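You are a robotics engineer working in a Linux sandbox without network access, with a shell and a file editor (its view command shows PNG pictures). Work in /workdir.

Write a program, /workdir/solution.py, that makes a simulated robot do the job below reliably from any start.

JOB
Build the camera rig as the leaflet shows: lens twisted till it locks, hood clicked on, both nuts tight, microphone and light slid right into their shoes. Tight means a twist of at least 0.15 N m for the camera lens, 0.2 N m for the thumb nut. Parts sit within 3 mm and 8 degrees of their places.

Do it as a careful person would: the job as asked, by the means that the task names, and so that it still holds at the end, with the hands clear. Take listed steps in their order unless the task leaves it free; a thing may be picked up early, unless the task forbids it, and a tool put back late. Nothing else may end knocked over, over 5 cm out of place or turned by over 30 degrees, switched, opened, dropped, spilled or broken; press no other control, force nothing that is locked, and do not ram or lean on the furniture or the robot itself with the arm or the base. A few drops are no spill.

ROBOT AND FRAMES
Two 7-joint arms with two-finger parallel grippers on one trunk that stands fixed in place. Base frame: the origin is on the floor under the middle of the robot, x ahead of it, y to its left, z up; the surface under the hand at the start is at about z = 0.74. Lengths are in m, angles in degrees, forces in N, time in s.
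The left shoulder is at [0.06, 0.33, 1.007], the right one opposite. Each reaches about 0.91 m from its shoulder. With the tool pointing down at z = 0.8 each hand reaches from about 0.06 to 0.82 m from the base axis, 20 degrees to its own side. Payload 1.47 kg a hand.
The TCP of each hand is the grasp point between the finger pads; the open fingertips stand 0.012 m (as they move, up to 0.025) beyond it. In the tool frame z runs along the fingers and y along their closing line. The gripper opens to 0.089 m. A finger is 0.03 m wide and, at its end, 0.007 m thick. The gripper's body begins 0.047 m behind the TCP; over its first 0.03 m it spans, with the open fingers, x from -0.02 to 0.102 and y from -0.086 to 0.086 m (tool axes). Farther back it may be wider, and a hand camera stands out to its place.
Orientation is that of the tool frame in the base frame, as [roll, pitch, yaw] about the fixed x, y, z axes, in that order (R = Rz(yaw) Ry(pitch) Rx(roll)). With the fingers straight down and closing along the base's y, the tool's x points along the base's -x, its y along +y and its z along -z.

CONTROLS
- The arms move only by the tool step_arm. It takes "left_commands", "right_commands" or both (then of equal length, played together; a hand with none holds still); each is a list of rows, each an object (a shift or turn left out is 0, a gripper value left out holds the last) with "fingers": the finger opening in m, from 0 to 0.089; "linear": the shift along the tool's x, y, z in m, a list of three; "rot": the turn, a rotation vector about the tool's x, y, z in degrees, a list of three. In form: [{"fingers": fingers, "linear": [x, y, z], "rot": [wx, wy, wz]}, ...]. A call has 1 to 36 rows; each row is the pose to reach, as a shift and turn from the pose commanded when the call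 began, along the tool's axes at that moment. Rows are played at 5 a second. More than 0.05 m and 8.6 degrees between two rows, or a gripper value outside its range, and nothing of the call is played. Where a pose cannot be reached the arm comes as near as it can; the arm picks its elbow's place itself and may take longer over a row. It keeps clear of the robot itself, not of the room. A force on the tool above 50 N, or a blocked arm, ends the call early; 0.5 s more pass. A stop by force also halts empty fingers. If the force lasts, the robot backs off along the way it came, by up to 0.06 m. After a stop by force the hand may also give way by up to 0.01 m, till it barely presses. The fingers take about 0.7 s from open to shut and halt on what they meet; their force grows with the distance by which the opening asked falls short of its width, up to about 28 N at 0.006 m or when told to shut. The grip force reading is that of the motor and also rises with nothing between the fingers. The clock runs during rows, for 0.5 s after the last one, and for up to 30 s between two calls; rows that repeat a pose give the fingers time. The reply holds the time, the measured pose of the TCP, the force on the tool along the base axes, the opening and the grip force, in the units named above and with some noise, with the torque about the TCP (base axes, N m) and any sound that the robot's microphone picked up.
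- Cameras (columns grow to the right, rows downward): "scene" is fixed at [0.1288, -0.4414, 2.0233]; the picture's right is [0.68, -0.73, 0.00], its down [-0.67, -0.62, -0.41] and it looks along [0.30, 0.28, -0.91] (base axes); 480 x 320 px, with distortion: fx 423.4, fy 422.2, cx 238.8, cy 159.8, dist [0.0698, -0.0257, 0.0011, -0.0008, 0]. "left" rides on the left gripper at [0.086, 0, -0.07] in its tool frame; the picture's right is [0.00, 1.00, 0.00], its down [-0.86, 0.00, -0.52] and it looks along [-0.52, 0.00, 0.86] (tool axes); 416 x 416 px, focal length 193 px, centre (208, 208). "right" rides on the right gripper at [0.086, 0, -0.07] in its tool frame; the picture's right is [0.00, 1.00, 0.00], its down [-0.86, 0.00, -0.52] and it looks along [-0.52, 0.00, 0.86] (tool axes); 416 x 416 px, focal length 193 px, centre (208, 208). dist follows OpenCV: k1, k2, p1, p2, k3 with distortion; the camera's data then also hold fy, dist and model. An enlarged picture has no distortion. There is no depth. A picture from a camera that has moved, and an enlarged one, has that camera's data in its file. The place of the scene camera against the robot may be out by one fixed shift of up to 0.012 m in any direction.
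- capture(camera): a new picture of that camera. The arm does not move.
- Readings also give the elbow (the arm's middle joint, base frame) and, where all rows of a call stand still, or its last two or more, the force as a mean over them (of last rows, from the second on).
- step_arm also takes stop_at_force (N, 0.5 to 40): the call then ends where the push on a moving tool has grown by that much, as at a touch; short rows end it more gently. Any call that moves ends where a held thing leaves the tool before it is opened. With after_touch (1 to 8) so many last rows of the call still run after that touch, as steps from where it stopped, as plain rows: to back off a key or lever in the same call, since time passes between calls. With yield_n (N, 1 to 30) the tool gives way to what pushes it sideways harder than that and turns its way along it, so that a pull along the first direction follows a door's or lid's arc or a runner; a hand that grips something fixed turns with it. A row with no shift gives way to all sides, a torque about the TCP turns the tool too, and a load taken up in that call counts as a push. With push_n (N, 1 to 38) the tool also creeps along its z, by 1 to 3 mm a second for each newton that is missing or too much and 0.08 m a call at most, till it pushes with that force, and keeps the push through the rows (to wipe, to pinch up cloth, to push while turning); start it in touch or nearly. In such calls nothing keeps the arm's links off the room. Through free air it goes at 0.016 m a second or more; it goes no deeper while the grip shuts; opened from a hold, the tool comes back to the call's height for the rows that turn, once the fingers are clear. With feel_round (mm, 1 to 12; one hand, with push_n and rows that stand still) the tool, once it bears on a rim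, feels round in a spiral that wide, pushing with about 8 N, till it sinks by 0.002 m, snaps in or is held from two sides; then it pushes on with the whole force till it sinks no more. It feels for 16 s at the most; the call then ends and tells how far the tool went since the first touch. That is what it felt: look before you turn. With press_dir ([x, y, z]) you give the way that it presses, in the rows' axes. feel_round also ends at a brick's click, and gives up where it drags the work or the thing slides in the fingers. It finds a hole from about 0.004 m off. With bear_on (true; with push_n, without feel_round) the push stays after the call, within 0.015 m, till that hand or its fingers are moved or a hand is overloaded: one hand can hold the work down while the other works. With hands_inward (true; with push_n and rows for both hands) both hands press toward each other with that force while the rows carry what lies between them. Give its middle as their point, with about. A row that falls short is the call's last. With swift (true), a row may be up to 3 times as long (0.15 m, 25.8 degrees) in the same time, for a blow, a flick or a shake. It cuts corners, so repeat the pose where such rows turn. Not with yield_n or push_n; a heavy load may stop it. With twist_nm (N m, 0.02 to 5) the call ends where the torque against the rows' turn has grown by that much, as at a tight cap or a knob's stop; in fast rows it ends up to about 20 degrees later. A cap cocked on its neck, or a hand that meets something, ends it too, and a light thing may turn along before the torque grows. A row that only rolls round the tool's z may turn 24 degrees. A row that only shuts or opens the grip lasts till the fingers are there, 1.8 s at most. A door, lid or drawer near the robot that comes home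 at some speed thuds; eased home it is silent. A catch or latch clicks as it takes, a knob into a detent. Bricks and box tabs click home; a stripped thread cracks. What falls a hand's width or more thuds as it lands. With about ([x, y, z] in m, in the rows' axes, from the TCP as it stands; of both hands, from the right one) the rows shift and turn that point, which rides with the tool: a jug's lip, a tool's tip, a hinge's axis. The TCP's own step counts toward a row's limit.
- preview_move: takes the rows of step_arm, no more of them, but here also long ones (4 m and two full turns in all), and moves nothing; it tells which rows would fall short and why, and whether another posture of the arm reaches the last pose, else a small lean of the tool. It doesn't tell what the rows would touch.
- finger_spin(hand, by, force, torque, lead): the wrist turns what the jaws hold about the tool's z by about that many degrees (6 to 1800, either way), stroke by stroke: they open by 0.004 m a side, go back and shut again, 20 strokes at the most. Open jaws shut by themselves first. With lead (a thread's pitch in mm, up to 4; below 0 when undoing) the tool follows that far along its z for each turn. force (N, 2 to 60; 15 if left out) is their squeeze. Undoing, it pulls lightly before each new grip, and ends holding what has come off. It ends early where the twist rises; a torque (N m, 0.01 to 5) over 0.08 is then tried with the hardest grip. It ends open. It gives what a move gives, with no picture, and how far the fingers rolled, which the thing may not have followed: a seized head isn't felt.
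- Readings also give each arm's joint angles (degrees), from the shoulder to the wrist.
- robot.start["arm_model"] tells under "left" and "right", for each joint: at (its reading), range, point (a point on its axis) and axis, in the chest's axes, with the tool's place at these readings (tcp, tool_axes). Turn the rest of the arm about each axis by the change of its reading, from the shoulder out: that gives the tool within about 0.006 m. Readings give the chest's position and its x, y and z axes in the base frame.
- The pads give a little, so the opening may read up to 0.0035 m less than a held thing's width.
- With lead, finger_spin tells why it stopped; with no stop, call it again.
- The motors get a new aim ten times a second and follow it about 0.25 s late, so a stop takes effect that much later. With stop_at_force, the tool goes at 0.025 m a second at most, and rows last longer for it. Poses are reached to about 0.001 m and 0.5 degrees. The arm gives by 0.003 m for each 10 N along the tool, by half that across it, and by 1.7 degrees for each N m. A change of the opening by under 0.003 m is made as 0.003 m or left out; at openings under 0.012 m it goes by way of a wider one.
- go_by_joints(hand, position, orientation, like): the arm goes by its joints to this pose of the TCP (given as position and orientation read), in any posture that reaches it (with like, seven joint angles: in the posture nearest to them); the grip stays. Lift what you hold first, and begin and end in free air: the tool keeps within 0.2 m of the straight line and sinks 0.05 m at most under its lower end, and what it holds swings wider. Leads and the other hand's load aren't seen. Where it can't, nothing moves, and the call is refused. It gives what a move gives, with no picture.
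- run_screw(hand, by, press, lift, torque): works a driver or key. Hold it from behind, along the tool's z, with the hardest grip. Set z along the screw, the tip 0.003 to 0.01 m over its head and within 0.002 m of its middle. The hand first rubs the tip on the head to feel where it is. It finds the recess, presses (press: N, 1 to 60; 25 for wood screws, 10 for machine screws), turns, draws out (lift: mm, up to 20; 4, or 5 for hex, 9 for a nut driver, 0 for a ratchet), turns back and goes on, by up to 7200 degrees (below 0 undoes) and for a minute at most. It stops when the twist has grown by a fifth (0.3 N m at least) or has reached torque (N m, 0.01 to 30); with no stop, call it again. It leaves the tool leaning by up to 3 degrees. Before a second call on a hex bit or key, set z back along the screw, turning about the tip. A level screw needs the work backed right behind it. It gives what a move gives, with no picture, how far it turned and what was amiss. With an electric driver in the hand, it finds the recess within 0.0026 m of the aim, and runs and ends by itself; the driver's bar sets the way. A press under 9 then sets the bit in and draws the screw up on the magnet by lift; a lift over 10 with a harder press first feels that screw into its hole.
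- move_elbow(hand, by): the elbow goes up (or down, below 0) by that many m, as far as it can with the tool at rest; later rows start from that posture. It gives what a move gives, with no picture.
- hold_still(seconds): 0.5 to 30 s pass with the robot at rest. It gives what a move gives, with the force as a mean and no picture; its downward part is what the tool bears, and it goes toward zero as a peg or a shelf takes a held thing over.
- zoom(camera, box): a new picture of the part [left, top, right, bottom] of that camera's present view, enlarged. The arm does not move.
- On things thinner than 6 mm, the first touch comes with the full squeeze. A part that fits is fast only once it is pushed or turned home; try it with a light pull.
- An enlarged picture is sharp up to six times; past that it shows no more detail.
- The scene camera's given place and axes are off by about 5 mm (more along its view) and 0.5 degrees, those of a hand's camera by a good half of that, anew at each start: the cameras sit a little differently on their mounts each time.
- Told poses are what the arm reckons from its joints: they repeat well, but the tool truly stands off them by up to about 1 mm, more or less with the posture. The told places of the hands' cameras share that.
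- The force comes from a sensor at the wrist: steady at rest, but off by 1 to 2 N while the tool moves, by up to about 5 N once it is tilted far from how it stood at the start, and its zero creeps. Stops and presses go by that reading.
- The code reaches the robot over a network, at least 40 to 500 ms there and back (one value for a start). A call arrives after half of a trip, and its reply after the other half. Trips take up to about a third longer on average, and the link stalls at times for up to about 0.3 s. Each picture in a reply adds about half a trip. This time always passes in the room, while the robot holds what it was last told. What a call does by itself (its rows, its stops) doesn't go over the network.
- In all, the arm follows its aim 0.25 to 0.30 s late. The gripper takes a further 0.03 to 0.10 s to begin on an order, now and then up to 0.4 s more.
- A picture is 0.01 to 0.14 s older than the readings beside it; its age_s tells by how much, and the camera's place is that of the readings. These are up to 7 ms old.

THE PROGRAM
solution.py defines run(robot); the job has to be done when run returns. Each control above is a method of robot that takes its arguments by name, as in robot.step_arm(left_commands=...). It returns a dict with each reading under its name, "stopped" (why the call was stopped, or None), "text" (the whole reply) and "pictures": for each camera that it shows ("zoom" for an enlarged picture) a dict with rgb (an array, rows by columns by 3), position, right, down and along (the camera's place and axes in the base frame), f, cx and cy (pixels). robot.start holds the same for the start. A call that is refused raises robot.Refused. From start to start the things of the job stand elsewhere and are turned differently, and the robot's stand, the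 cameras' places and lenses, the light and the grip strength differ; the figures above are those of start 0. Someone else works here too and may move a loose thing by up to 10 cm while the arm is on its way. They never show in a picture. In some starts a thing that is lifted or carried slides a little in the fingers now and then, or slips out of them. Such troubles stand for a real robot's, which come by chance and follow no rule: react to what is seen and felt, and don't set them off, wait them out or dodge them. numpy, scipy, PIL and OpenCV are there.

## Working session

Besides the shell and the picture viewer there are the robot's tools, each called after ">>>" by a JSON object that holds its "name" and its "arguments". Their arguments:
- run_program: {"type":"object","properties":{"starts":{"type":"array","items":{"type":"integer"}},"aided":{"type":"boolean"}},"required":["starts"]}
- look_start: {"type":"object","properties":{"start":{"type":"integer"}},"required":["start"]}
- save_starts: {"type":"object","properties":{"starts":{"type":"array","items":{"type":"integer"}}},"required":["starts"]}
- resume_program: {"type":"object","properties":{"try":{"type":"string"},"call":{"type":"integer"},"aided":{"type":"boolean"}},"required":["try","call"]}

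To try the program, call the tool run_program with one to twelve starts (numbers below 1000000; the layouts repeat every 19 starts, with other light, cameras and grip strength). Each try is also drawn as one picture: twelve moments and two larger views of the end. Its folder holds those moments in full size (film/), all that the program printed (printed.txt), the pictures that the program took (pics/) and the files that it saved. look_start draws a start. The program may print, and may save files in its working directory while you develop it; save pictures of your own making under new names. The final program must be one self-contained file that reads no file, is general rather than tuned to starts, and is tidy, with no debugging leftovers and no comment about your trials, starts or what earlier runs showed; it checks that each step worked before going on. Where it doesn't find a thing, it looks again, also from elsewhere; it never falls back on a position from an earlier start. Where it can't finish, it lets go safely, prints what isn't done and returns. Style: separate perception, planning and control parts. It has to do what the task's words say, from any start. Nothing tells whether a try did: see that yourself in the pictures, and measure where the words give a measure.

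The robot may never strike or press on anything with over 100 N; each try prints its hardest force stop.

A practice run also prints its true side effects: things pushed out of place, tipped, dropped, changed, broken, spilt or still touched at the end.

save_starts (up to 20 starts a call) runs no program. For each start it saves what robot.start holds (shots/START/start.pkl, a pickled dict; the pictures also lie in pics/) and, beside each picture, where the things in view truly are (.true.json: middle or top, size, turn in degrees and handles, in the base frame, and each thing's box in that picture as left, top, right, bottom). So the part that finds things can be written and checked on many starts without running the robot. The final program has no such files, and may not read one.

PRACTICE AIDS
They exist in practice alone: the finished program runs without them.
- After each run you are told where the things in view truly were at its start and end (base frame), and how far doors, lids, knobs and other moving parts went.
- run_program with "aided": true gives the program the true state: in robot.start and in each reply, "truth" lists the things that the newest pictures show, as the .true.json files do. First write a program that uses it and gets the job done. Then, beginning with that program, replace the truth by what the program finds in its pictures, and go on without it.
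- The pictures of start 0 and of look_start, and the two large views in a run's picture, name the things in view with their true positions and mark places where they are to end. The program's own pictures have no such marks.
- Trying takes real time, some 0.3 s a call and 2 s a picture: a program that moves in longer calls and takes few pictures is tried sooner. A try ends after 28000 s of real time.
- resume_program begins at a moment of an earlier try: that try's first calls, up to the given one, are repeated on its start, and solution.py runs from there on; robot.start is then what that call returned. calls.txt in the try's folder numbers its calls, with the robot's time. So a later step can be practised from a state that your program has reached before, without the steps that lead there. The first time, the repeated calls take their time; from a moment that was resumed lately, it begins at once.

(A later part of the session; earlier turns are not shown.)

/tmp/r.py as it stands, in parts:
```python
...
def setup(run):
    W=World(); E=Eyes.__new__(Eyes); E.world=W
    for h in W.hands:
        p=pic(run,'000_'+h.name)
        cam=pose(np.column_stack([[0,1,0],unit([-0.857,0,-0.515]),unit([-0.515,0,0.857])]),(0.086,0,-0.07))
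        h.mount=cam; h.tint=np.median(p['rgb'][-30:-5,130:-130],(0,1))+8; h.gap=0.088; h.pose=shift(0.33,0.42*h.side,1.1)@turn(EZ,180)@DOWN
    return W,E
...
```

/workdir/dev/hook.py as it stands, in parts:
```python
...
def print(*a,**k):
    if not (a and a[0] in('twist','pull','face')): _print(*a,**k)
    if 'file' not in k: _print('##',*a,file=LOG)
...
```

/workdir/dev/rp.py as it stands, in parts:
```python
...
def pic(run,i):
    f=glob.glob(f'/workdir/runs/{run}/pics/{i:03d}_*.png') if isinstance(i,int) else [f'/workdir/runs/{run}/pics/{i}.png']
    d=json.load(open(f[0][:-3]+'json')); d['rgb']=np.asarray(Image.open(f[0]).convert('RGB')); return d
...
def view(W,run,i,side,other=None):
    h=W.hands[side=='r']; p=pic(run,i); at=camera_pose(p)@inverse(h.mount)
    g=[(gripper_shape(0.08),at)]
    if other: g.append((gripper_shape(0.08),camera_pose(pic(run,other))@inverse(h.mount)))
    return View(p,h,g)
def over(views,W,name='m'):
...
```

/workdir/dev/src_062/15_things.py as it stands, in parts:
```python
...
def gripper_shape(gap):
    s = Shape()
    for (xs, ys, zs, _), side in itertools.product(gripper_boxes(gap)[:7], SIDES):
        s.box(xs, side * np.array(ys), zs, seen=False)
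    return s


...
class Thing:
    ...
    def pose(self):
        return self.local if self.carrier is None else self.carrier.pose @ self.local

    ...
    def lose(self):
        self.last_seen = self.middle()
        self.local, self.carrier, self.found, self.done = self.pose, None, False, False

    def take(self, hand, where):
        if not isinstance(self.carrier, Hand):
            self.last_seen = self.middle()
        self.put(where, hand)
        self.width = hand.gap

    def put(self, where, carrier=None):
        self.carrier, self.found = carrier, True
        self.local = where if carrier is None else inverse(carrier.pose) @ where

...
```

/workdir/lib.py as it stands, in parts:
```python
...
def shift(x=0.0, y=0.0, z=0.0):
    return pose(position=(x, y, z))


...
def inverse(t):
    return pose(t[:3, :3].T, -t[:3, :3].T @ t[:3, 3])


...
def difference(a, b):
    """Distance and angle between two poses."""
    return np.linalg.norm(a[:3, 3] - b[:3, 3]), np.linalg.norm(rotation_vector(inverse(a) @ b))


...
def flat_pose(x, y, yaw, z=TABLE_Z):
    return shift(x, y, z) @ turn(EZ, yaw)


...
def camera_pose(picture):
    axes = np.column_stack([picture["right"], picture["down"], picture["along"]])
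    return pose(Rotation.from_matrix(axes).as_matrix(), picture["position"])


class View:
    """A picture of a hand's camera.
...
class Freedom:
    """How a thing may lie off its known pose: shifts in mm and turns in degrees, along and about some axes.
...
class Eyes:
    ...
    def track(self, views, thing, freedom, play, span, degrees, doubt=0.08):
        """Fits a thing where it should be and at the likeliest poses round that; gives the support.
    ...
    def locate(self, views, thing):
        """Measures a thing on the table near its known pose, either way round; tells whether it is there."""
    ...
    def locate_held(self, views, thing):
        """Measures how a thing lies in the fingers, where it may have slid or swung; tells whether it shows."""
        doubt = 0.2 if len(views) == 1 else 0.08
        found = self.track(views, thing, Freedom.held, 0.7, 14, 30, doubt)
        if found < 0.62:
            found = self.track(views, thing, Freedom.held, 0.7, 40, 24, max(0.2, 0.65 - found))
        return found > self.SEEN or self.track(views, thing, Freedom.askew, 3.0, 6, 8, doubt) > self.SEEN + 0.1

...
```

View /tmp/a.png

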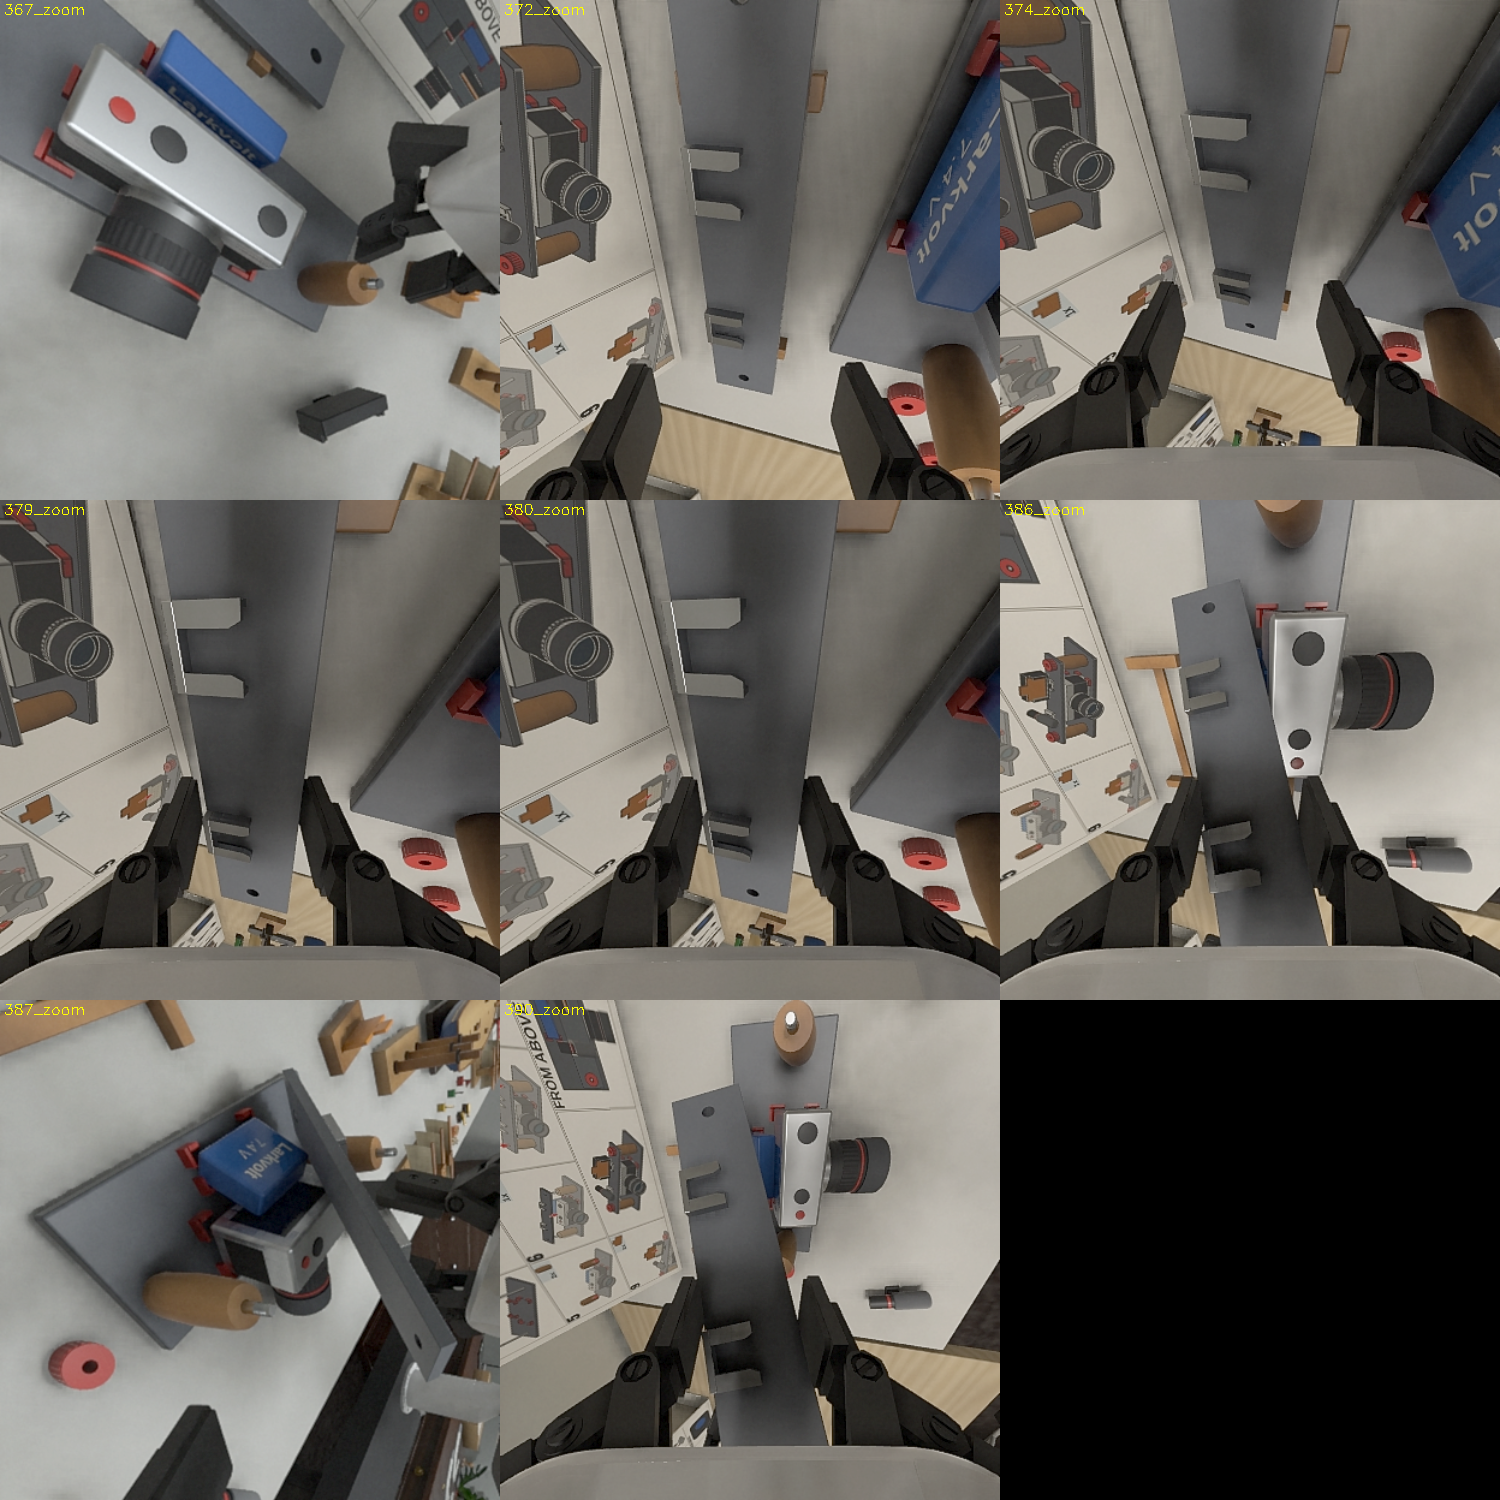

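View /tmp/b.png

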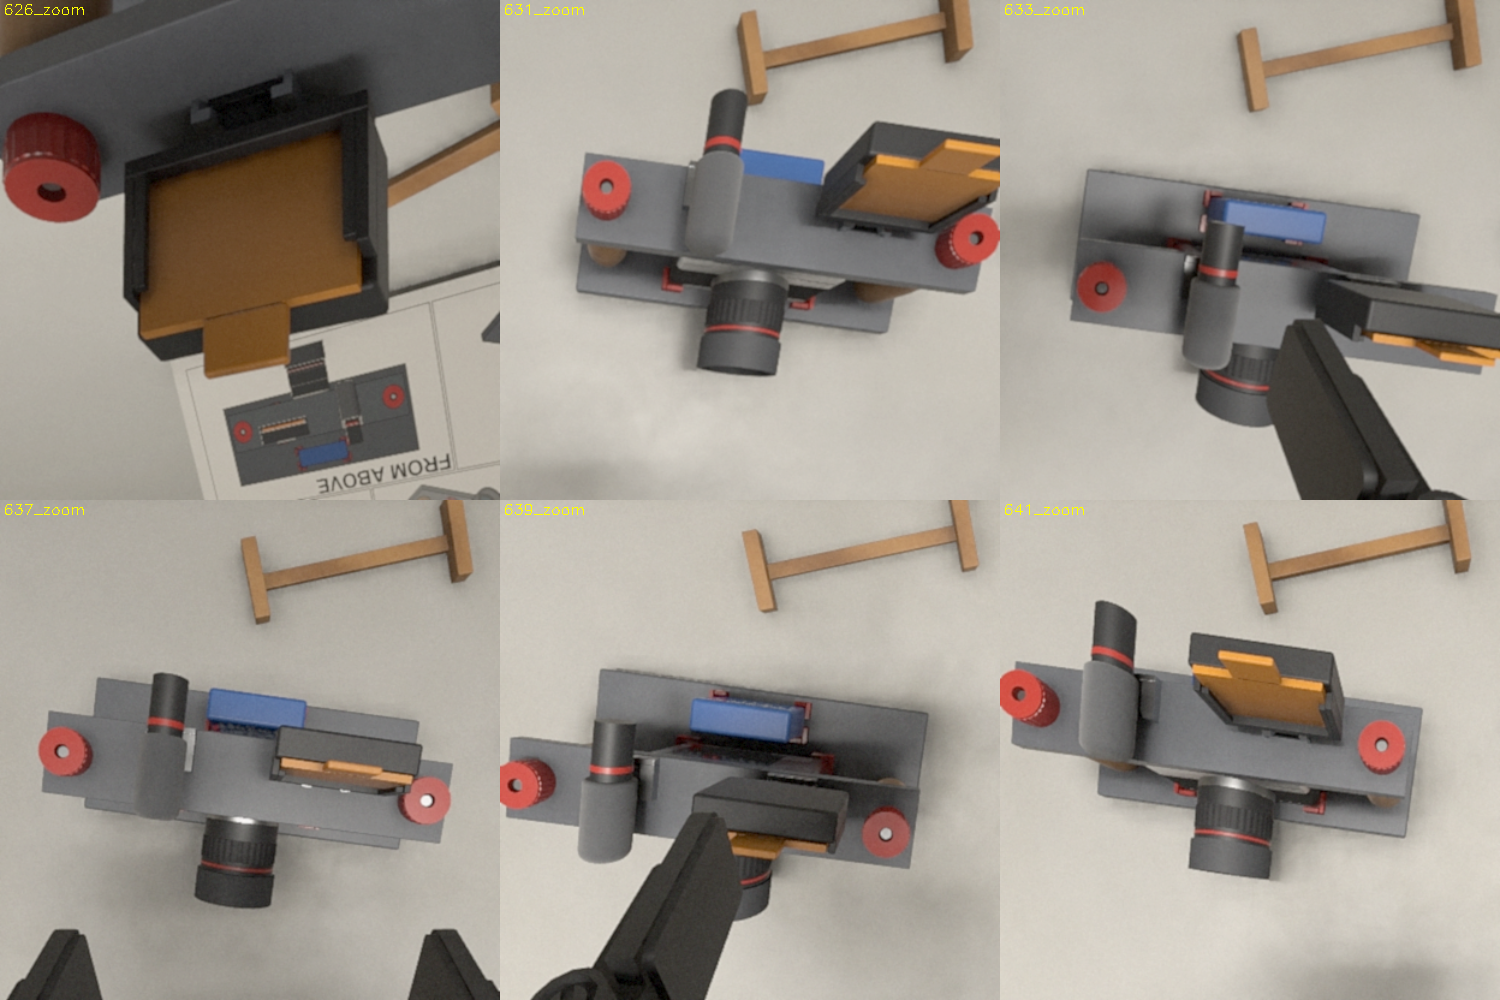

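```bash
cd /workdir && sed -n 53,62p src/15_things.py; sed -n 100,232p src/15_things.py; sed -n 243,350p src/45_plan.py; cat > /tmp/t.py <<'E'
from dev.rp import *
run='062_start241'; W,E=setup(run)
np.set_printoptions(precision=3,suppress=True)
for i in (372,374,379,386,390):
    at=camera_pose(pic(run,i))@inverse(W.hands[1].mount); print(i,at[:3,3],at[:3,1],at[:3,2])
E
PYTHONPATH=/workdir python3 /tmp/t.py; grep -n "def held" -A22 src/32_fit.py; grep -n "def askew" -A12 src/32_fit.py; grep -n "def moves" -A22 src/32_fit.py
```

```text
def bar_shape():
    s = Shape().paint("slate").box((-125, 125), (-25, 25), (0, 8.9), 0.65).paint("metal")
    for i in SIDES:
        s.circle(4.45, 0, shift(i * 0.108)).circle(4.45, 8.9, shift(i * 0.108))
        at = shift(i * 0.048)
        s.box((-14.6, 14.6), (20.4, 24.3), (8.9, 15.7), at=at)
        for k in SIDES:
            s.prism([(k * 14.6, -1), (k * 14.6, 20.4), (k * 6.8, 20.4), (k * 6.8, 3.2), (k * 8.8, -1)], 12.6, 15.7, at)
            s.box((k * 10.6, k * 14.6), (-1, 20.4), (8.9, 12.6), seen=False, at=at)
            s.line((k * 14.6, -1, 8.9), (k * 14.6, 20.4, 8.9), at=at)
def finger_tip(gap):
    """How far the fingertips stand beyond the TCP at an opening."""
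    return np.sqrt(0.055 ** 2 - (gap / 2 - 0.008935) ** 2) - 0.030039


def gripper_boxes(gap):
    """The +y half of the gripper as boxes in the tool frame: x, y and z spans and a margin, in mm."""
    g, t = gap / 2 / MM, finger_tip(gap) / MM
    return [((-16, 16), (g, g + 6.5), (t - 42, t - 3), 1), ((-13, 13), (g, g + 6.5), (t - 3, t), 1),
            ((-8, 8), (g + 6, g + 13), (t - 45, t - 9), 1.5), ((-14, 14), (g, g + 20), (t - 60, t - 42), 3),
            ((-8, 8), (g, g + 32), (t - 72, t - 52), 4), ((-8, 8), (min(g, 14), g + 44), (t - 104, t - 64), 5),
            ((-24, 24), (0, 51), (-80, -47), 5), ((-38, 38), (0, 51), (-150, -80), 6),
            ((-57, -33), (0, 16), (-122, -84), 6), ((70, 106), (0, 14), (-105, -66), 6),
            ((30, 90), (0, 14), (-135, -95), 6), ((-42, 42), (0, 42), (-290, -150), 8)]


@functools.cache
def gripper_shape(gap):
    s = Shape()
    for (xs, ys, zs, _), side in itertools.product(gripper_boxes(gap)[:7], SIDES):
        s.box(xs, side * np.array(ys), zs, seen=False)
    return s


class Pinch:
    """A pair of opposite faces to take a thing by; in mm.

    The fingertips pass the middle by one of the depths. The cost marks pinches that hold less well. The
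    tool may come from the angles round the pinch's axis, and lean about the thing's x.
    """

    def __init__(self, middle, axis, width, depths, cost=0.0, angles=range(-165, 181, 15), leans=(0,)):
        self.middle, self.axis, self.width = np.array(middle) * MM, axis, width * MM
        self.depths, self.cost, self.angles, self.leans = np.array(depths) * MM, cost, angles, leans


class Kind:
    """A kind of part: its shape, its pinches, its symmetry about z, and the ways it can rest.

    The first rest is the one it is laid out in: raised by its holder, if it has one, which may hide some of it.
    The leanings are all attitudes, some degrees apart, for when it lies on other things. Let go on the table
    at the tilts under topples, it falls into its first and its second rest. A mirrored kind looks the same from both
    ends; a two-ended one also works either way round.
    """

    def __init__(self, shape, pinches, fold=1, tipped=(), holder=0.0, with_holder=None, topples=(),
                 mirrored=False, two_ended=False):
        self.shape, self.pinches, self.fold = shape, pinches, fold
        self.holder, self.with_holder, self.topples = holder, with_holder, topples
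        self.mirrored, self.two_ended = mirrored, two_ended
        self.round = fold > 2
        self.cloud = shape.cloud
        corners = np.vstack(shape.solids)
        self.middle = (corners.min(0) + corners.max(0)) / 2
        self.radius = np.linalg.norm(corners - self.middle, axis=1).max()
        self.twins = [turn(EZ, 360 * k / fold) for k in range(fold)]
        self.rests = [shift(z=holder)] + [self.lying(turn(axis, degrees)) for axis, degrees in tipped]
        farthest = 90 if mirrored else max([abs(degrees) for _, degrees in tipped], default=0)
        self.leanings = [self.lying(turn(EX, tilt) @ turn(EZ, spin)) for tilt in range(0, farthest + 18, 18)
                         for spin in np.arange(0, 1 if self.round else 360 / fold, 18 / max(np.sin(np.radians(tilt)), 0.05))]
        self.end_over = turn_about(self.middle, EX, 180)

    def alike(self, where):
        """The poses that are all the same as one; what is two-ended may be taken either way once it is tipped."""
        ends = [where, where @ self.end_over] if self.two_ended and where[2, 2] < 0.7 else [where]
        return [end @ twin for end in ends for twin in self.twins]

    def lying(self, attitude):
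        rest = attitude @ shift(*-self.middle)
        return raised(rest, -apply(rest, self.cloud)[:, 2].min())

    def stands(self, present):
        """The ways to set it on the bare table, the best first, as a rest and a lean on that to let go in."""
        rests = self.rests[bool(self.holder):]
        stands = [(rest, np.eye(4)) for k, rest in enumerate(rests) if k < 2 or angle_between(rest[2, :3], present[2, :3]) < 20]
        for k, tilt in enumerate(self.topples):
            stands.insert(2 * k + 1, (rests[k], inverse(rests[k]) @ self.lying(turn(EX, tilt))))
        return stands

    def shape_at(self, resting):
        in_holder = resting[2, 2] > 0.97 and abs(resting[2, 3] % TABLE_Z - self.holder) < 0.003
        return self.with_holder if self.with_holder and in_holder else self.shape


def filter_pinches():
    """By its tab; on edge, by its faces; lying flat or aslant, by two opposite edges."""
    pinches = [Pinch((0, 0, 53), EY, 3.2, (6.5,)), Pinch((0, 0, 53), EX, 23.2, (6.5,), 1.5), Pinch((0, 0, 22), EY, 3.2, (-9,), 2)]
    for x, z, axis, width, cost in [(0, 21, EX, 61.8, 2), (0, 10, EX, 61.8, 3), (0, 36, EX, 61.8, 3), (0, 56, EX, 23.2, 3),
                                    (0, 29.7, EZ, 59.4, 3), (-29, 21.8, EZ, 43.6, 4), (29, 21.8, EZ, 43.6, 4)]:
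        angles = [90 * axis[0] + face + slant for face in (0, -180) for slant in range(-30, 31, 15)]
        pinches.append(Pinch((x, 0, z), axis, width, (4, 1.9, 0.8), cost, angles))
    return pinches


def make_kinds():
    return {
        "base": Kind(base_shape(), [Pinch((0, 30.5, 17), EX, 77, (3.4,)), Pinch((0, 30.5, 17), EX, 77, (1.5,), 1, (-8, 8))]),
        "battery": Kind(battery_shape(), [Pinch((0, 0, 34), EY, 22, (8,)), Pinch((0, 0, 34), EX, 68, (8,), 0.5),
                                          Pinch((0, 0, 25), EX, 68, (2, 7), 1), Pinch((0, 0, 25), EZ, 50, (7,), 1)],
                        2, [(EX, 90), (EY, 90)]),
        "camera": Kind(camera_shape(), [Pinch((5.5, 0, 26), EY, 66, (12,)), Pinch((-45, 19, 22), EZ, 44, (11,)),
                                        Pinch((45, 19, 22), EZ, 44, (11,)), Pinch((-45, -19, 22), EZ, 44, (11,), 1),
                                        Pinch((45, -19, 22), EZ, 44, (11,), 1)],
                       1, [(EX, 90), (EX, -90), (EX, 180), (EY, 90), (EY, -90)]),
        "lens": Kind(lens_shape(), [Pinch((0, 0, 27), EY, 54, (12, 7))], 12, [(EX, 90), (EX, 180)]),
        "hood": Kind(hood_shape(), [Pinch((0, 0, 14), EY, 58, (9, 6, 2.5))], 12, [(EX, 90), (EX, 180)],
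                     mirrored=True),
        "grip": Kind(grip_shape(), [Pinch((0, 0, 42), EY, 32, (11, 8))], 12, [(EX, 90)], two_ended=True),
        "bar": Kind(bar_shape(), [Pinch((0, 0, 4.5), EY, 50, (2.5,), 2)]
                    + [Pinch((x, 0, 4.5), EY, 50, (7.5, 5), abs(x) / 40, range(-30, 31, 15), (0, -8, 8, -15, 15))
                       for x in (0, -24, 24, -48, 48)],
                    1, [(EX, 0), (EX, 180)], 0.014),
        "nut": Kind(nut_shape(), [Pinch((0, 0, 8), EY, 27, (4.5,)), Pinch((0, 0, 5), EY, 27, (2.5,), 2)],
                    12, [(EX, 90), (EX, 180)], topples=(30, 105), mirrored=True),
        "microphone": Kind(microphone_shape(), [Pinch((0, -6, 23.3), EX, 26, (9, 4)), Pinch((0, 31, 23.3), EZ, 20, (7,), 2),
                                                Pinch((0, -25, 23.3), EZ, 26, (7,), 3)],
                           1, [(EY, 95), (EY, -95), (EY, 180)]),
        "light": Kind(light_shape(), [Pinch((0, 0, 30), EX, 70, (13, 4, -6)), Pinch((0, 3.6, 46), EY, 16, (8,), 1),
                                      Pinch((-30, 0, 35), EY, 23.5, (8,), 4), Pinch((30, 0, 35), EY, 23.5, (8,), 4)],
                      1, [(EX, 90), (EX, -90), (EY, 90), (EY, -90), (EX, 180)]),
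        "filter": Kind(filter_shape(), filter_pinches(), 2, [(EX, 90), (EY, 0), (EY, 90), (EY, 141), (EY, 180)],
                       0.004, filter_in_block_shape()),
    }


class Thing:
    """One part and what is known of it.

    Its seat is its place on its host, the part that takes it; entry leads from there to where it first enters
    the host. Its carrier is the hand that holds it, the host it has entered, or None if it lies loose; local
    is its pose on that carrier. It is done once its joint has been finished and checked.
    """

    # ---- taking and placing

    def rate(self, hand, tools, gap, points):
        """The cost of standing at some poses: awkward postures, little room, a tilted tool, failures there."""
        if max(tool[2, 2] for tool in tools) > -0.05:
            return np.inf
        room = 0.02
        for tool in tools:
            room = min(room, clearance(tool, gap, points))
            if room < 0:
                return np.inf
        failures = sum(h is hand and np.all(np.less(difference(bad, tool), (0.02, 20)))
                       for h, bad in self.shunned for tool in (tools[0], tools[-1]))
        return (max(self.ease(hand, tool) for tool in tools) + max(1 - room / 0.006, 0)
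                + 1.5 * (1 + tools[-1][2, 2]) + failures)

    def pick_costs(self, thing, where, hand, grasp, points):
        """The ways to take a thing with a grasp, as (cost, tool pose, opening), the best first."""
        options = []
        for tool in np.array(thing.kind.alike(where)) @ grasp.tool:
            shuts_over_table = clearance(tool, grasp.width, points[:0]) > -0.0025
            for rank, room in enumerate(self.PICK_ROOMS if shuts_over_table else ()):
                cost = self.rate(hand, [tool], grasp.opening(room), points) + rank
                if cost < np.inf:
                    options.append((cost + grasp.cost, tool, grasp.opening(room)))
                    break
        return sorted(options, key=lambda o: o[0])

    def pick_reach(self, hand, grasp, options, points, onward):
        """A way to one of the picks; those are liked from which the hand turns little to its onward pose."""
        for _, tool, gap in sorted(options, key=lambda o: o[0] + difference(o[1], onward)[1] / 90)[:4]:
            reach = self.reach(hand, [tool @ shift(z=-0.085), tool], gap, points)
            if reach and self.reach(hand, [raised(tool, 0.09), raised(tool, 0.002)], grasp.opening(0.003), points):
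                reach.grasp = grasp
                return reach
        return None

    def still_fits(self, reach, tool):
        """Whether a planned pick can be shifted to the pose that a closer look calls for."""
        distance, angle = difference(reach.poses[-1], tool)
        return (distance < 0.02 and angle < 20 and self.ease(reach.hand, tool) < np.inf
                and min(clearance(tool @ shift(z=-back), reach.gap, self.obstacles()) for back in (0, 0.02)) > -0.002)

    def place_costs(self, thing, site, hand, grasp, points):
        """The ways to bring a thing to a site with a grasp, as (cost, twin), the best first."""
        options = []
        for twin in thing.kind.twins:
            tools = site.tools(grasp, twin)
            if site.slants[0] <= angle_between(tools[-1][:3, 2], -site.seat[:3, 2]) <= site.slants[1]:
                options.append((self.rate(hand, tools[:0:-1], grasp.opening(self.RELEASE_ROOM), points), twin))
        return sorted((o for o in options if o[0] < np.inf), key=lambda o: o[0])

    def place_reach(self, site, hand, grasp, options, points, coming=None):
        """A way to one of the placings; those are liked to which the hand turns little from a pose it comes from."""
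        gap = grasp.opening(self.RELEASE_ROOM)
        if coming is not None:
            options = sorted(options, key=lambda o: o[0] + difference(site.tools(grasp, o[1])[0], coming)[1] / 90)
        for _, twin in options[:4]:
            tools = site.tools(grasp, twin)
            reach = self.reach(hand, tools, gap, points)
            if reach and self.reach(hand, [tools[-1] @ shift(z=-0.06), tools[-1]], gap, points):
                reach.grasp, reach.twin = grasp, twin
                return reach
        return None

    def holds(self, thing, where=None):
        """The hands and grasps that a thing is or can be held with, as (cost, hand, grasp, pick options)."""
        if where is None and isinstance(thing.carrier, Hand):
            return [(0.0, thing.carrier, Grasp(inverse(thing.local), thing.carrier.gap), None)]
        where = thing.pose if where is None else where
        points = np.vstack([self.obstacles(thing), apply(where, thing.kind.shape_at(where).cloud)])
        points = points[np.linalg.norm(points - where[:3, 3], axis=1) < 0.35]
        rated = [(hand, grasp, self.pick_costs(thing, where, hand, grasp, points))
                 for hand in self.world.hands for grasp in grasps_of(thing.kind)]
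        return sorted(((o[0][0], hand, grasp, o) for hand, grasp, o in rated if o), key=lambda h: h[0])

    def direct(self, thing, holds, site):
        """A pick (None if it is held) and a placing by one hand."""
        points = self.obstacles(thing)
        near = points[np.linalg.norm(points - site.seat[:3, 3], axis=1) < 0.4]
        rated = [(cost, hand, grasp, picks, self.place_costs(thing, site, hand, grasp, near))
                 for cost, hand, grasp, picks in holds]
        for _, hand, grasp, picks, places in sorted((r for r in rated if r[4]), key=lambda r: r[0] + r[4][0][0])[:25]:
            place = self.place_reach(site, hand, grasp, places, points, None if picks else hand.pose)
            pick = place and picks and self.pick_reach(hand, grasp, picks, points, place.poses[1])
            if pick or place and not picks:
                return pick, None, place
        return None

    def meeting(self, thing, grasps, points):
        """Reaches for both hands, with their grasps, to a place in the air where one takes a thing from the other."""
        left, right = (grasps[hand].tool for hand in self.world.hands)
        centring = inverse(frame(right[:3, 2] - left[:3, 2], left[:3, 2] + right[:3, 2], (left + right)[:3, 3] / 2))
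        tree, options = cKDTree(points), []
        for lean, swing, x, z in itertools.product((0, 25, 50, -25), (0, 25, -25), (0.42, 0.48), (0.84, 0.88, 0.94, 1.03)):
            where = shift(x, 0, z) @ turn(EZ, swing) @ turn(EY, -lean) @ frame(EY, -EZ) @ centring
            if self.load_room(thing, where, tree) > 0.03 and all(
                    clearance(where @ g.tool, g.opening(0.014), points) > 0.015 for g in grasps.values()):
                options.append((sum(self.ease(hand, where @ g.tool) for hand, g in grasps.items()) + 15 * z, where))
        for _, where in sorted(options, key=lambda o: o[0])[:5]:
            reaches = [self.reach(hand, [where @ g.tool @ shift(z=-0.12), where @ g.tool], g.opening(0.014), points)
                       for hand, g in grasps.items()]
            if all(reaches):
                a, b = reaches
                a.grasp, b.grasp = grasps.values()
                ends = [self.postures(reach.hand, reach.poses)[-1] for reach in reaches]
                if self.separation(a.hand, ends[0], a.gap, ends[1], b.gap) > 0:
                    return reaches
32:    def held(cls, thing, play=1.5):
33-        axes = thing.carrier.pose @ shift(z=0.01)
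34-        return cls(thing, axes, (play, 0.5, play), (0.4 * play, 1.6 * play, 0.4 * play), [0, 2, 4])
35-
36-    @classmethod
37-    def askew(cls, thing, play):
38-        return cls(thing, thing.carrier.pose, [play / 2] * 3, [play] * 3, [0, 2, 5])
39-
40-    def moves(self, span, degrees):
41-        """A grid of moves in the plane, up to a span in mm and an angle; also each one's grid indices."""
42-        count = int(min(np.radians(degrees) * self.thing.kind.radius / (2 * MM), 10)) if self.spread[self.plane[2]] else 0
43-        grid = np.mgrid[-(span // 2):span // 2 + 1, -(span // 2):span // 2 + 1, -count:count + 1].reshape(3, -1).T
44-        vectors = np.zeros((len(grid), 6))
45-        vectors[:, self.plane] = grid * (2 * MM, 2 * MM, np.radians(degrees) / max(count, 1))
46-        moves = np.tile(np.eye(4), (len(grid), 1, 1))
47-        moves[:, :3, :3], moves[:, :3, 3] = Rotation.from_rotvec(vectors[:, 3:]).as_matrix(), vectors[:, :3]
48-        return self.axes @ moves @ inverse(self.axes), grid
49-
50-
51-def outline_of(view, thing, covers, placing, unknowns=None):
52-    others = view.grippers + [(t.shape, t.pose) for t in covers if t is not thing]
53-    return Outline(view, thing.shape, placing, unknowns, [(shape, inverse(view.camera) @ at) for shape, at in others])
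54-
37:    def askew(cls, thing, play):
38-        return cls(thing, thing.carrier.pose, [play / 2] * 3, [play] * 3, [0, 2, 5])
39-
40-    def moves(self, span, degrees):
41-        """A grid of moves in the plane, up to a span in mm and an angle; also each one's grid indices."""
42-        count = int(min(np.radians(degrees) * self.thing.kind.radius / (2 * MM), 10)) if self.spread[self.plane[2]] else 0
43-        grid = np.mgrid[-(span // 2):span // 2 + 1, -(span // 2):span // 2 + 1, -count:count + 1].reshape(3, -1).T
44-        vectors = np.zeros((len(grid), 6))
45-        vectors[:, self.plane] = grid * (2 * MM, 2 * MM, np.radians(degrees) / max(count, 1))
46-        moves = np.tile(np.eye(4), (len(grid), 1, 1))
47-        moves[:, :3, :3], moves[:, :3, 3] = Rotation.from_rotvec(vectors[:, 3:]).as_matrix(), vectors[:, :3]
48-        return self.axes @ moves @ inverse(self.axes), grid
49-
40:    def moves(self, span, degrees):
41-        """A grid of moves in the plane, up to a span in mm and an angle; also each one's grid indices."""
42-        count = int(min(np.radians(degrees) * self.thing.kind.radius / (2 * MM), 10)) if self.spread[self.plane[2]] else 0
43-        grid = np.mgrid[-(span // 2):span // 2 + 1, -(span // 2):span // 2 + 1, -count:count + 1].reshape(3, -1).T
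44-        vectors = np.zeros((len(grid), 6))
45-        vectors[:, self.plane] = grid * (2 * MM, 2 * MM, np.radians(degrees) / max(count, 1))
46-        moves = np.tile(np.eye(4), (len(grid), 1, 1))
47-        moves[:, :3, :3], moves[:, :3, 3] = Rotation.from_rotvec(vectors[:, 3:]).as_matrix(), vectors[:, :3]
48-        return self.axes @ moves @ inverse(self.axes), grid
49-
50-
51-def outline_of(view, thing, covers, placing, unknowns=None):
52-    others = view.grippers + [(t.shape, t.pose) for t in covers if t is not thing]
53-    return Outline(view, thing.shape, placing, unknowns, [(shape, inverse(view.camera) @ at) for shape, at in others])
54-
55-
56-def likely_moves(views, things, covers, moves, grid, count):
57-    """Of a grid of moves, the few that lay the things' outlines best on the views' edges."""
58-    scores = np.zeros(len(moves))
59-    for view, thing in itertools.product(views, things):
60-        outline = outline_of(view, thing, covers, lambda _: inverse(view.camera) @ thing.pose)
61-        outline.trace(None)
62-        if len(outline.points):Traceback (most recent call last):
  File "/tmp/t.py", line 1, in <module>
    from dev.rp import *
  File "/workdir/dev/rp.py", line 3, in <module>
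    from lib import *
  File "/workdir/lib.py", line 11, in <module>
    import cv2
ModuleNotFoundError: No module named 'cv2'
```

```bash
cd /workdir && cat > dev/t241.py <<'E'
from rp import *
run='062_start241'; W,E=setup(run)
np.set_printoptions(precision=3,suppress=True)
for i in (372,374,379,386,390):
    at=camera_pose(pic(run,i))@inverse(W.hands[1].mount); print(i,at[:3,3],at[:3,1],at[:3,2])
for t in W.things.values(): t.lose() if t.known else None
bar=W.things['bar']; h=W.hands[1]
bar.put(flat_pose(0.791,-0.048,-87)@shift(z=0.014))
v=view(W,run,374,'r'); print(E.locate([v],bar), bar.pose)
p374=bar.pose
at=camera_pose(pic(run,374))@inverse(h.mount); tool=at@shift(z=0.04)
print('grasp', (inverse(p374)@tool).round(3))
h.pose=h.aim=tool; h.gap=0.05
bar.take(h,p374)
h.pose=h.aim=camera_pose(pic(run,379))@inverse(h.mount)
def vw(i):
    p=pic(run,i); return View(p,h,[(gripper_shape(0.05),camera_pose(p)@inverse(h.mount))])
v=vw(379); l0=bar.local
print('before',bar.pose.round(3))
print(E.track([v],bar,Freedom.held,0.7,14,30,0.2), difference(inverse(l0),inverse(bar.local)),bar.pose.round(3))
over([v],W,'m')
print(E.locate_held([v],bar), difference(inverse(l0),inverse(bar.local)),bar.pose.round(3))
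over([v],W,'m2')
h.pose=h.aim=camera_pose(pic(run,386))@inverse(h.mount)
print('at 386', bar.pose.round(3))
E
cd dev && python3 t241.py; cd ..; grep -n "def grasps_of" -A28 src/45_plan.py src/15_things.py
```

```text
372 [ 0.765 -0.053  0.857] [-0.964 -0.052 -0.26 ] [ 0.237  0.272 -0.933]
374 [ 0.777 -0.04   0.815] [-0.964 -0.053 -0.26 ] [ 0.237  0.272 -0.933]
379 [ 0.786 -0.028  0.808] [-0.964 -0.054 -0.261] [ 0.238  0.269 -0.933]
386 [ 0.653 -0.087  0.905] [-0.967  0.033 -0.254] [ 0.254  0.01  -0.967]
390 [ 0.652 -0.087  0.996] [-0.971  0.037 -0.235] [ 0.235  0.011 -0.972]
True [[ 0.059  0.998 -0.001  0.791]
 [-0.998  0.059 -0.001 -0.051]
 [-0.001  0.001  1.     0.757]
 [ 0.     0.     0.     1.   ]]
grasp [[ 0.967 -0.004 -0.256 -0.022]
 [ 0.063 -0.966  0.251 -0.003]
 [-0.248 -0.259 -0.933  0.021]
 [ 0.     0.     0.     1.   ]]
before [[ 0.06   0.998 -0.002  0.791]
 [-0.998  0.06   0.002 -0.05 ]
 [ 0.002  0.002  1.     0.787]
 [ 0.     0.     0.     1.   ]]
0.9475014362361553 (np.float64(0.005554060956844826), np.float64(14.260682999933572)) [[ 0.141  0.99   0.01   0.794]
 [-0.963  0.139 -0.231 -0.047]
 [-0.23   0.023  0.973  0.778]
 [ 0.     0.     0.     1.   ]]
True (np.float64(0.005558501080786668), np.float64(14.265203072421468)) [[ 0.141  0.99   0.009  0.794]
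 [-0.963  0.139 -0.231 -0.047]
 [-0.23   0.024  0.973  0.778]
 [ 0.     0.     0.     1.   ]]
at 386 [[-0.01   1.    -0.003  0.656]
 [-1.    -0.01  -0.001 -0.114]
 [-0.001  0.003  1.     0.881]
 [ 0.     0.     0.     1.   ]]
src/45_plan.py:64:def grasps_of(kind, pinches=None):
src/45_plan.py-65-    """The grasps that the pinches allow without the gripper touching the thing elsewhere."""
src/45_plan.py-66-    found = []
src/45_plan.py-67-    for pinch in pinches or kind.pinches:
src/45_plan.py-68-        first = -EY if pinch.axis[2] else -EZ
src/45_plan.py-69-        for angle, flip, lean, (rank, depth) in itertools.product(
src/45_plan.py-70-                [a for a in pinch.angles if a >= 0 or not kind.round], SIDES, pinch.leans, enumerate(pinch.depths)):
src/45_plan.py-71-            tool = (shift(*pinch.middle) @ turn(EX, lean) @ frame(flip * pinch.axis, turn(pinch.axis, angle)[:3, :3] @ first)
src/45_plan.py-72-                    @ shift(z=depth - finger_tip(pinch.width)))
src/45_plan.py-73-            if clearance(tool, min(pinch.width + 0.008, WIDEST), kind.cloud, False) > 0:
src/45_plan.py-74-                found.append(Grasp(tool, pinch.width, pinch.cost + 0.5 * rank + abs(lean) / 8))
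src/45_plan.py-75-    return found
src/45_plan.py-76-
src/45_plan.py-77-
src/45_plan.py-78-class Reach:
src/45_plan.py-79-    """A checked way for a hand: poses from a gate in free air inward, and the posture at the gate."""
src/45_plan.py-80-
src/45_plan.py-81-    def __init__(self, hand, poses, joints, gap):
src/45_plan.py-82-        self.hand, self.poses, self.joints, self.gap = hand, poses, joints, gap
src/45_plan.py-83-        self.grasp, self.twin = None, np.eye(4)
src/45_plan.py-84-
src/45_plan.py-85-
src/45_plan.py-86-class Site:
src/45_plan.py-87-    """Where a thing is to go.
src/45_plan.py-88-
src/45_plan.py-89-    way lists its poses there, from outside in, as moves in its seat's frame. slants is the span of angles
src/45_plan.py-90-    that the tool may make with the seat's z.
src/45_plan.py-91-    """
src/45_plan.py-92-
```

View /workdir/pics/m2.png

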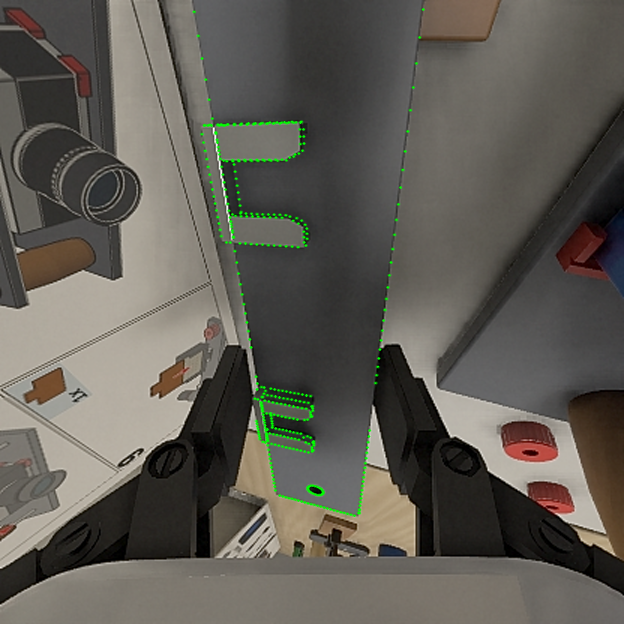

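```bash
cd /workdir && cat dev/mem.py; grep -n "class Planner" -A40 src/45_plan.py | head -70; grep -n "def transfer" -A22 src/45_plan.py; sed -n 232,325p src/15_things.py; ls shots | tr '\n' ' '
```

```text
import sys; sys.path.insert(0,'/workdir/dev')
def mem(tag):
from rp import *
mem('import')
run='059_start213'; W,E=setup(run); mem('world')
views=[view(W,run,i,'l') for i in (4,6,8,11,13,15)]+[view(W,run,i,'r') for i in (19,21,24,26,29,31)]; mem('views')
c=Chart(views); mem('chart')
E.search(c,[W.base],0.15,1); del c; mem('base')
vs=[view(W,run,i,'r') for i in (34,36,39,42,44)]+[view(W,run,i,'l') for i in (48,51,53,56,58)]
print(E.calibrate(vs)); del vs; mem('calib')
c=Chart(views); mem('chart')
E.search(c,W.lost(),0.2,1); mem('search')
W.clutter,W.bare=c.room(W.known()); mem('room')
for t in W.known(): print(t.name,(t.middle()*1000).round(1),round(yaw_of(t.pose)),end='; ')
print(len(W.clutter),len(W.bare))
del c,views; mem('end')
t=W.things['camera']; v=[view(W,run,66,'r')]
likely_moves(v,[W.base],W.known(),*Freedom.resting(W.base,1).moves(40,24),5); mem('moves')
119:class Planner:
120-    """Finds grasps, ways and viewpoints that the arms can reach and that keep clear of all that is known."""
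121-
122-    PICK_ROOMS, RELEASE_ROOM = (0.018, 0.01), 0.009
123-
124-    def __init__(self, world, start):
125-        self.world = world
126-        self.kin = {hand: Kinematics(start, hand.name) for hand in world.hands}
127-        self.homes, self.shunned, self.reserved = {}, [], np.zeros((0, 3))
128-        for hand in world.hands:
129-            home = shift(0.33, 0.42 * hand.side, 1.1) @ turn(EZ, 180) @ DOWN
130-            self.homes[hand] = Reach(hand, [home], self.kin[hand].best(home)[0], WIDEST)
131-
132-    def obstacles(self, without=None):
133-        standing = [t for t in self.world.known() if t is not without and not isinstance(t.carrier, Hand)]
134-        return np.vstack([self.world.clutter] + [t.cloud() for t in standing])
135-
136-    def links(self, hand, joints):
137-        """Points along the middle of an arm, from the shoulder to the wrist."""
138-        tool, places = self.kin[hand].forward(joints)
139-        places = np.vstack([places, apply(tool, (0, 0, -0.22))])
140-        return np.vstack([np.linspace(a, b, 6) for a, b in zip(places, places[1:])])
141-
142-    def separation(self, hand, joints, gap, other_joints, other_gap):
143-        """How far the two arms keep from each other in these postures, beyond their margins."""
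144-        tools = self.kin[hand].forward(joints)[0], self.kin[hand.other].forward(other_joints)[0]
145-        links = self.links(hand, joints), self.links(hand.other, other_joints)
146-        least = cKDTree(links[0]).query(links[1])[0].min() - 0.15
147-        if np.linalg.norm(tools[0][:3, 3] - tools[1][:3, 3]) > 0.5:
148-            return least
149-        clouds = gripper_cloud(tools[0], gap), gripper_cloud(tools[1], other_gap)
150-        return min(least, clearance(tools[0], gap, clouds[1], False),
151-                   *(cKDTree(links[k]).query(clouds[1 - k][::4])[0].min() - 0.075 for k in (0, 1)))
152-
153-    def ease(self, hand, tool):
154-        return self.kin[hand].best(tool)[1]
155-
156-    def postures(self, hand, poses, last=None):
157-        """Postures along poses that end in the easiest one; None where the arm can't follow."""
158-        chain = [self.kin[hand].best(poses[-1], last, 3)[0]]
159-        for tool in in_between(poses, 0.05)[-2::-1]:
379:    def transfer(self, thing, site, where=None):
380-        """How to bring a thing to a site: a pick, a meeting and a placing; the first two may be None."""
381-        holds = self.holds(thing, where)
382-        return self.direct(thing, holds, site) or self.relayed(thing, holds, site)
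383-
384-    def regrasp(self, thing):
385-        """A way to take a part that has entered its host, with a grasp that can finish the joint."""
386-        points = self.obstacles(thing)
387-        options = [(cost + grasp.cost, hand, grasp, twin) for hand in self.world.hands for grasp in grasps_of(thing.kind)
388-                   for cost, twin in self.place_costs(thing, rig_site(thing), hand, grasp, points)]
389-        for _, hand, grasp, twin in sorted(options, key=lambda o: o[0])[:20]:
390-            tool = thing.pose @ twin @ grasp.tool
391-            reach = self.reach(hand, [tool @ shift(z=-0.085), tool], grasp.opening(self.RELEASE_ROOM), points)
392-            if reach:
393-                reach.grasp, reach.twin = grasp, twin
394-                return reach
395-        return None
396-
397-    # ---- making room
398-
399-    def blockers(self, thing, site):
400-        """The loose parts that keep a thing from being brought to a site; the way that they bar is reserved."""
401-        others = [t for t in self.world.loose() if t.host and t is not thing and not t.kind.holder]

    def __init__(self, name, kind, host=None, seat=None, entry=None):
        self.name, self.kind, self.host, self.seat, self.entry = name, kind, host, seat, entry
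        self.carrier, self.local, self.width = None, np.eye(4), None
        self.found, self.done, self.last_seen = False, False, None

    @property
    def pose(self):
        return self.local if self.carrier is None else self.carrier.pose @ self.local

    @property
    def fitted(self):
        return isinstance(self.carrier, Thing)

    @property
    def shape(self):
        return self.kind.shape if self.carrier else self.kind.shape_at(self.local)

    @property
    def known(self):
        return self.carrier.known if self.fitted else self.found

    def lose(self):
        self.last_seen = self.middle()
        self.local, self.carrier, self.found, self.done = self.pose, None, False, False

    def take(self, hand, where):
        if not isinstance(self.carrier, Hand):
            self.last_seen = self.middle()
        self.put(where, hand)
        self.width = hand.gap

    def put(self, where, carrier=None):
        self.carrier, self.found = carrier, True
        self.local = where if carrier is None else inverse(carrier.pose) @ where

    def lodge(self):
        """Notes that it has entered its host; of the poses that are all the same, that nearest its seat is kept."""
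        period = 1 if self.kind.round else 360 / self.kind.fold
        spin = period * round(yaw_of(inverse(self.pose) @ self.goal()) / period)
        self.put(self.pose @ turn(EZ, spin), self.host)

    def propped(self):
        """Whether it lies on something other than the table or its own holder."""
        middle, up = self.middle()[2] - TABLE_Z, self.pose[2, :3]
        return not any(abs(apply(rest, self.kind.middle)[2] - middle) < 4 * MM and
                       any(angle_between((rest @ twin)[2, :3], up) < 16 for twin in self.kind.twins) for rest in self.kind.rests)

    def ground(self):
        """Keeps a loose thing from being reckoned lower than the table."""
        self.put(raised(self.pose, max(TABLE_Z - apply(self.pose, self.kind.cloud)[:, 2].min(), 0)))

    def depth(self):
        return self.carrier.depth() + 1 if self.fitted else 0

    def middle(self):
        return apply(self.pose, self.kind.middle)

    def cloud(self):
        return apply(self.pose, self.shape.cloud)

    def surroundings(self):
        return self.middle() + 1.15 * (self.cloud() - self.middle()) + 0.012 * unit(self.cloud() - self.middle())

    def goal(self):
        return self.host.pose @ self.seat

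    def misfit(self):
        """How far it is from its seat: along its way in, across that, and in degrees."""
        offset, outward = inverse(self.goal()) @ self.pose, unit(self.entry)
        gap = apply(offset, self.kind.middle) - self.kind.middle
        angle = angle_between(offset[:3, 2], EZ) if self.kind.round else min(
            difference(offset, twin)[1] for twin in self.kind.twins)
        return gap @ outward, np.linalg.norm(np.cross(gap, outward)), angle

    def has_entered(self):
        return np.all(np.less(self.misfit(), (np.linalg.norm(self.entry), 3 * MM, 8)))

    def is_home(self):
        return np.all(np.less(self.misfit(), (2 * MM, 2.5 * MM, 6)))


class Hand:
    """One arm's last readings. aim is the pose it was last told, mount the told place of its camera in the
    tool frame, flaw how the camera truly sits against that, and tint how it shows the gripper's grey."""

    def __init__(self, name):
        self.name, self.side = name, 1 if name == "left" else -1
        self.pose = self.aim = self.joints = self.gap = self.force = self.torque = self.mount = self.other = None
        self.flaw, self.tint = np.eye(4), None

    def moment(self, point, axis):
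        """The torque on the hand about an axis through a point."""
        return (self.torque + np.cross(self.pose[:3, 3] - point, self.force)) @ axis
0 1 10 11 12 13 14 15 16 17 18 2 3 4 5 6 7 8 9 
```

>>> {"name": "save_starts", "arguments": {"starts": [241]}}

```text
shots/241: start.pkl, pics/000_scene.true.json, pics/000_right.true.json, pics/000_left.true.json
```

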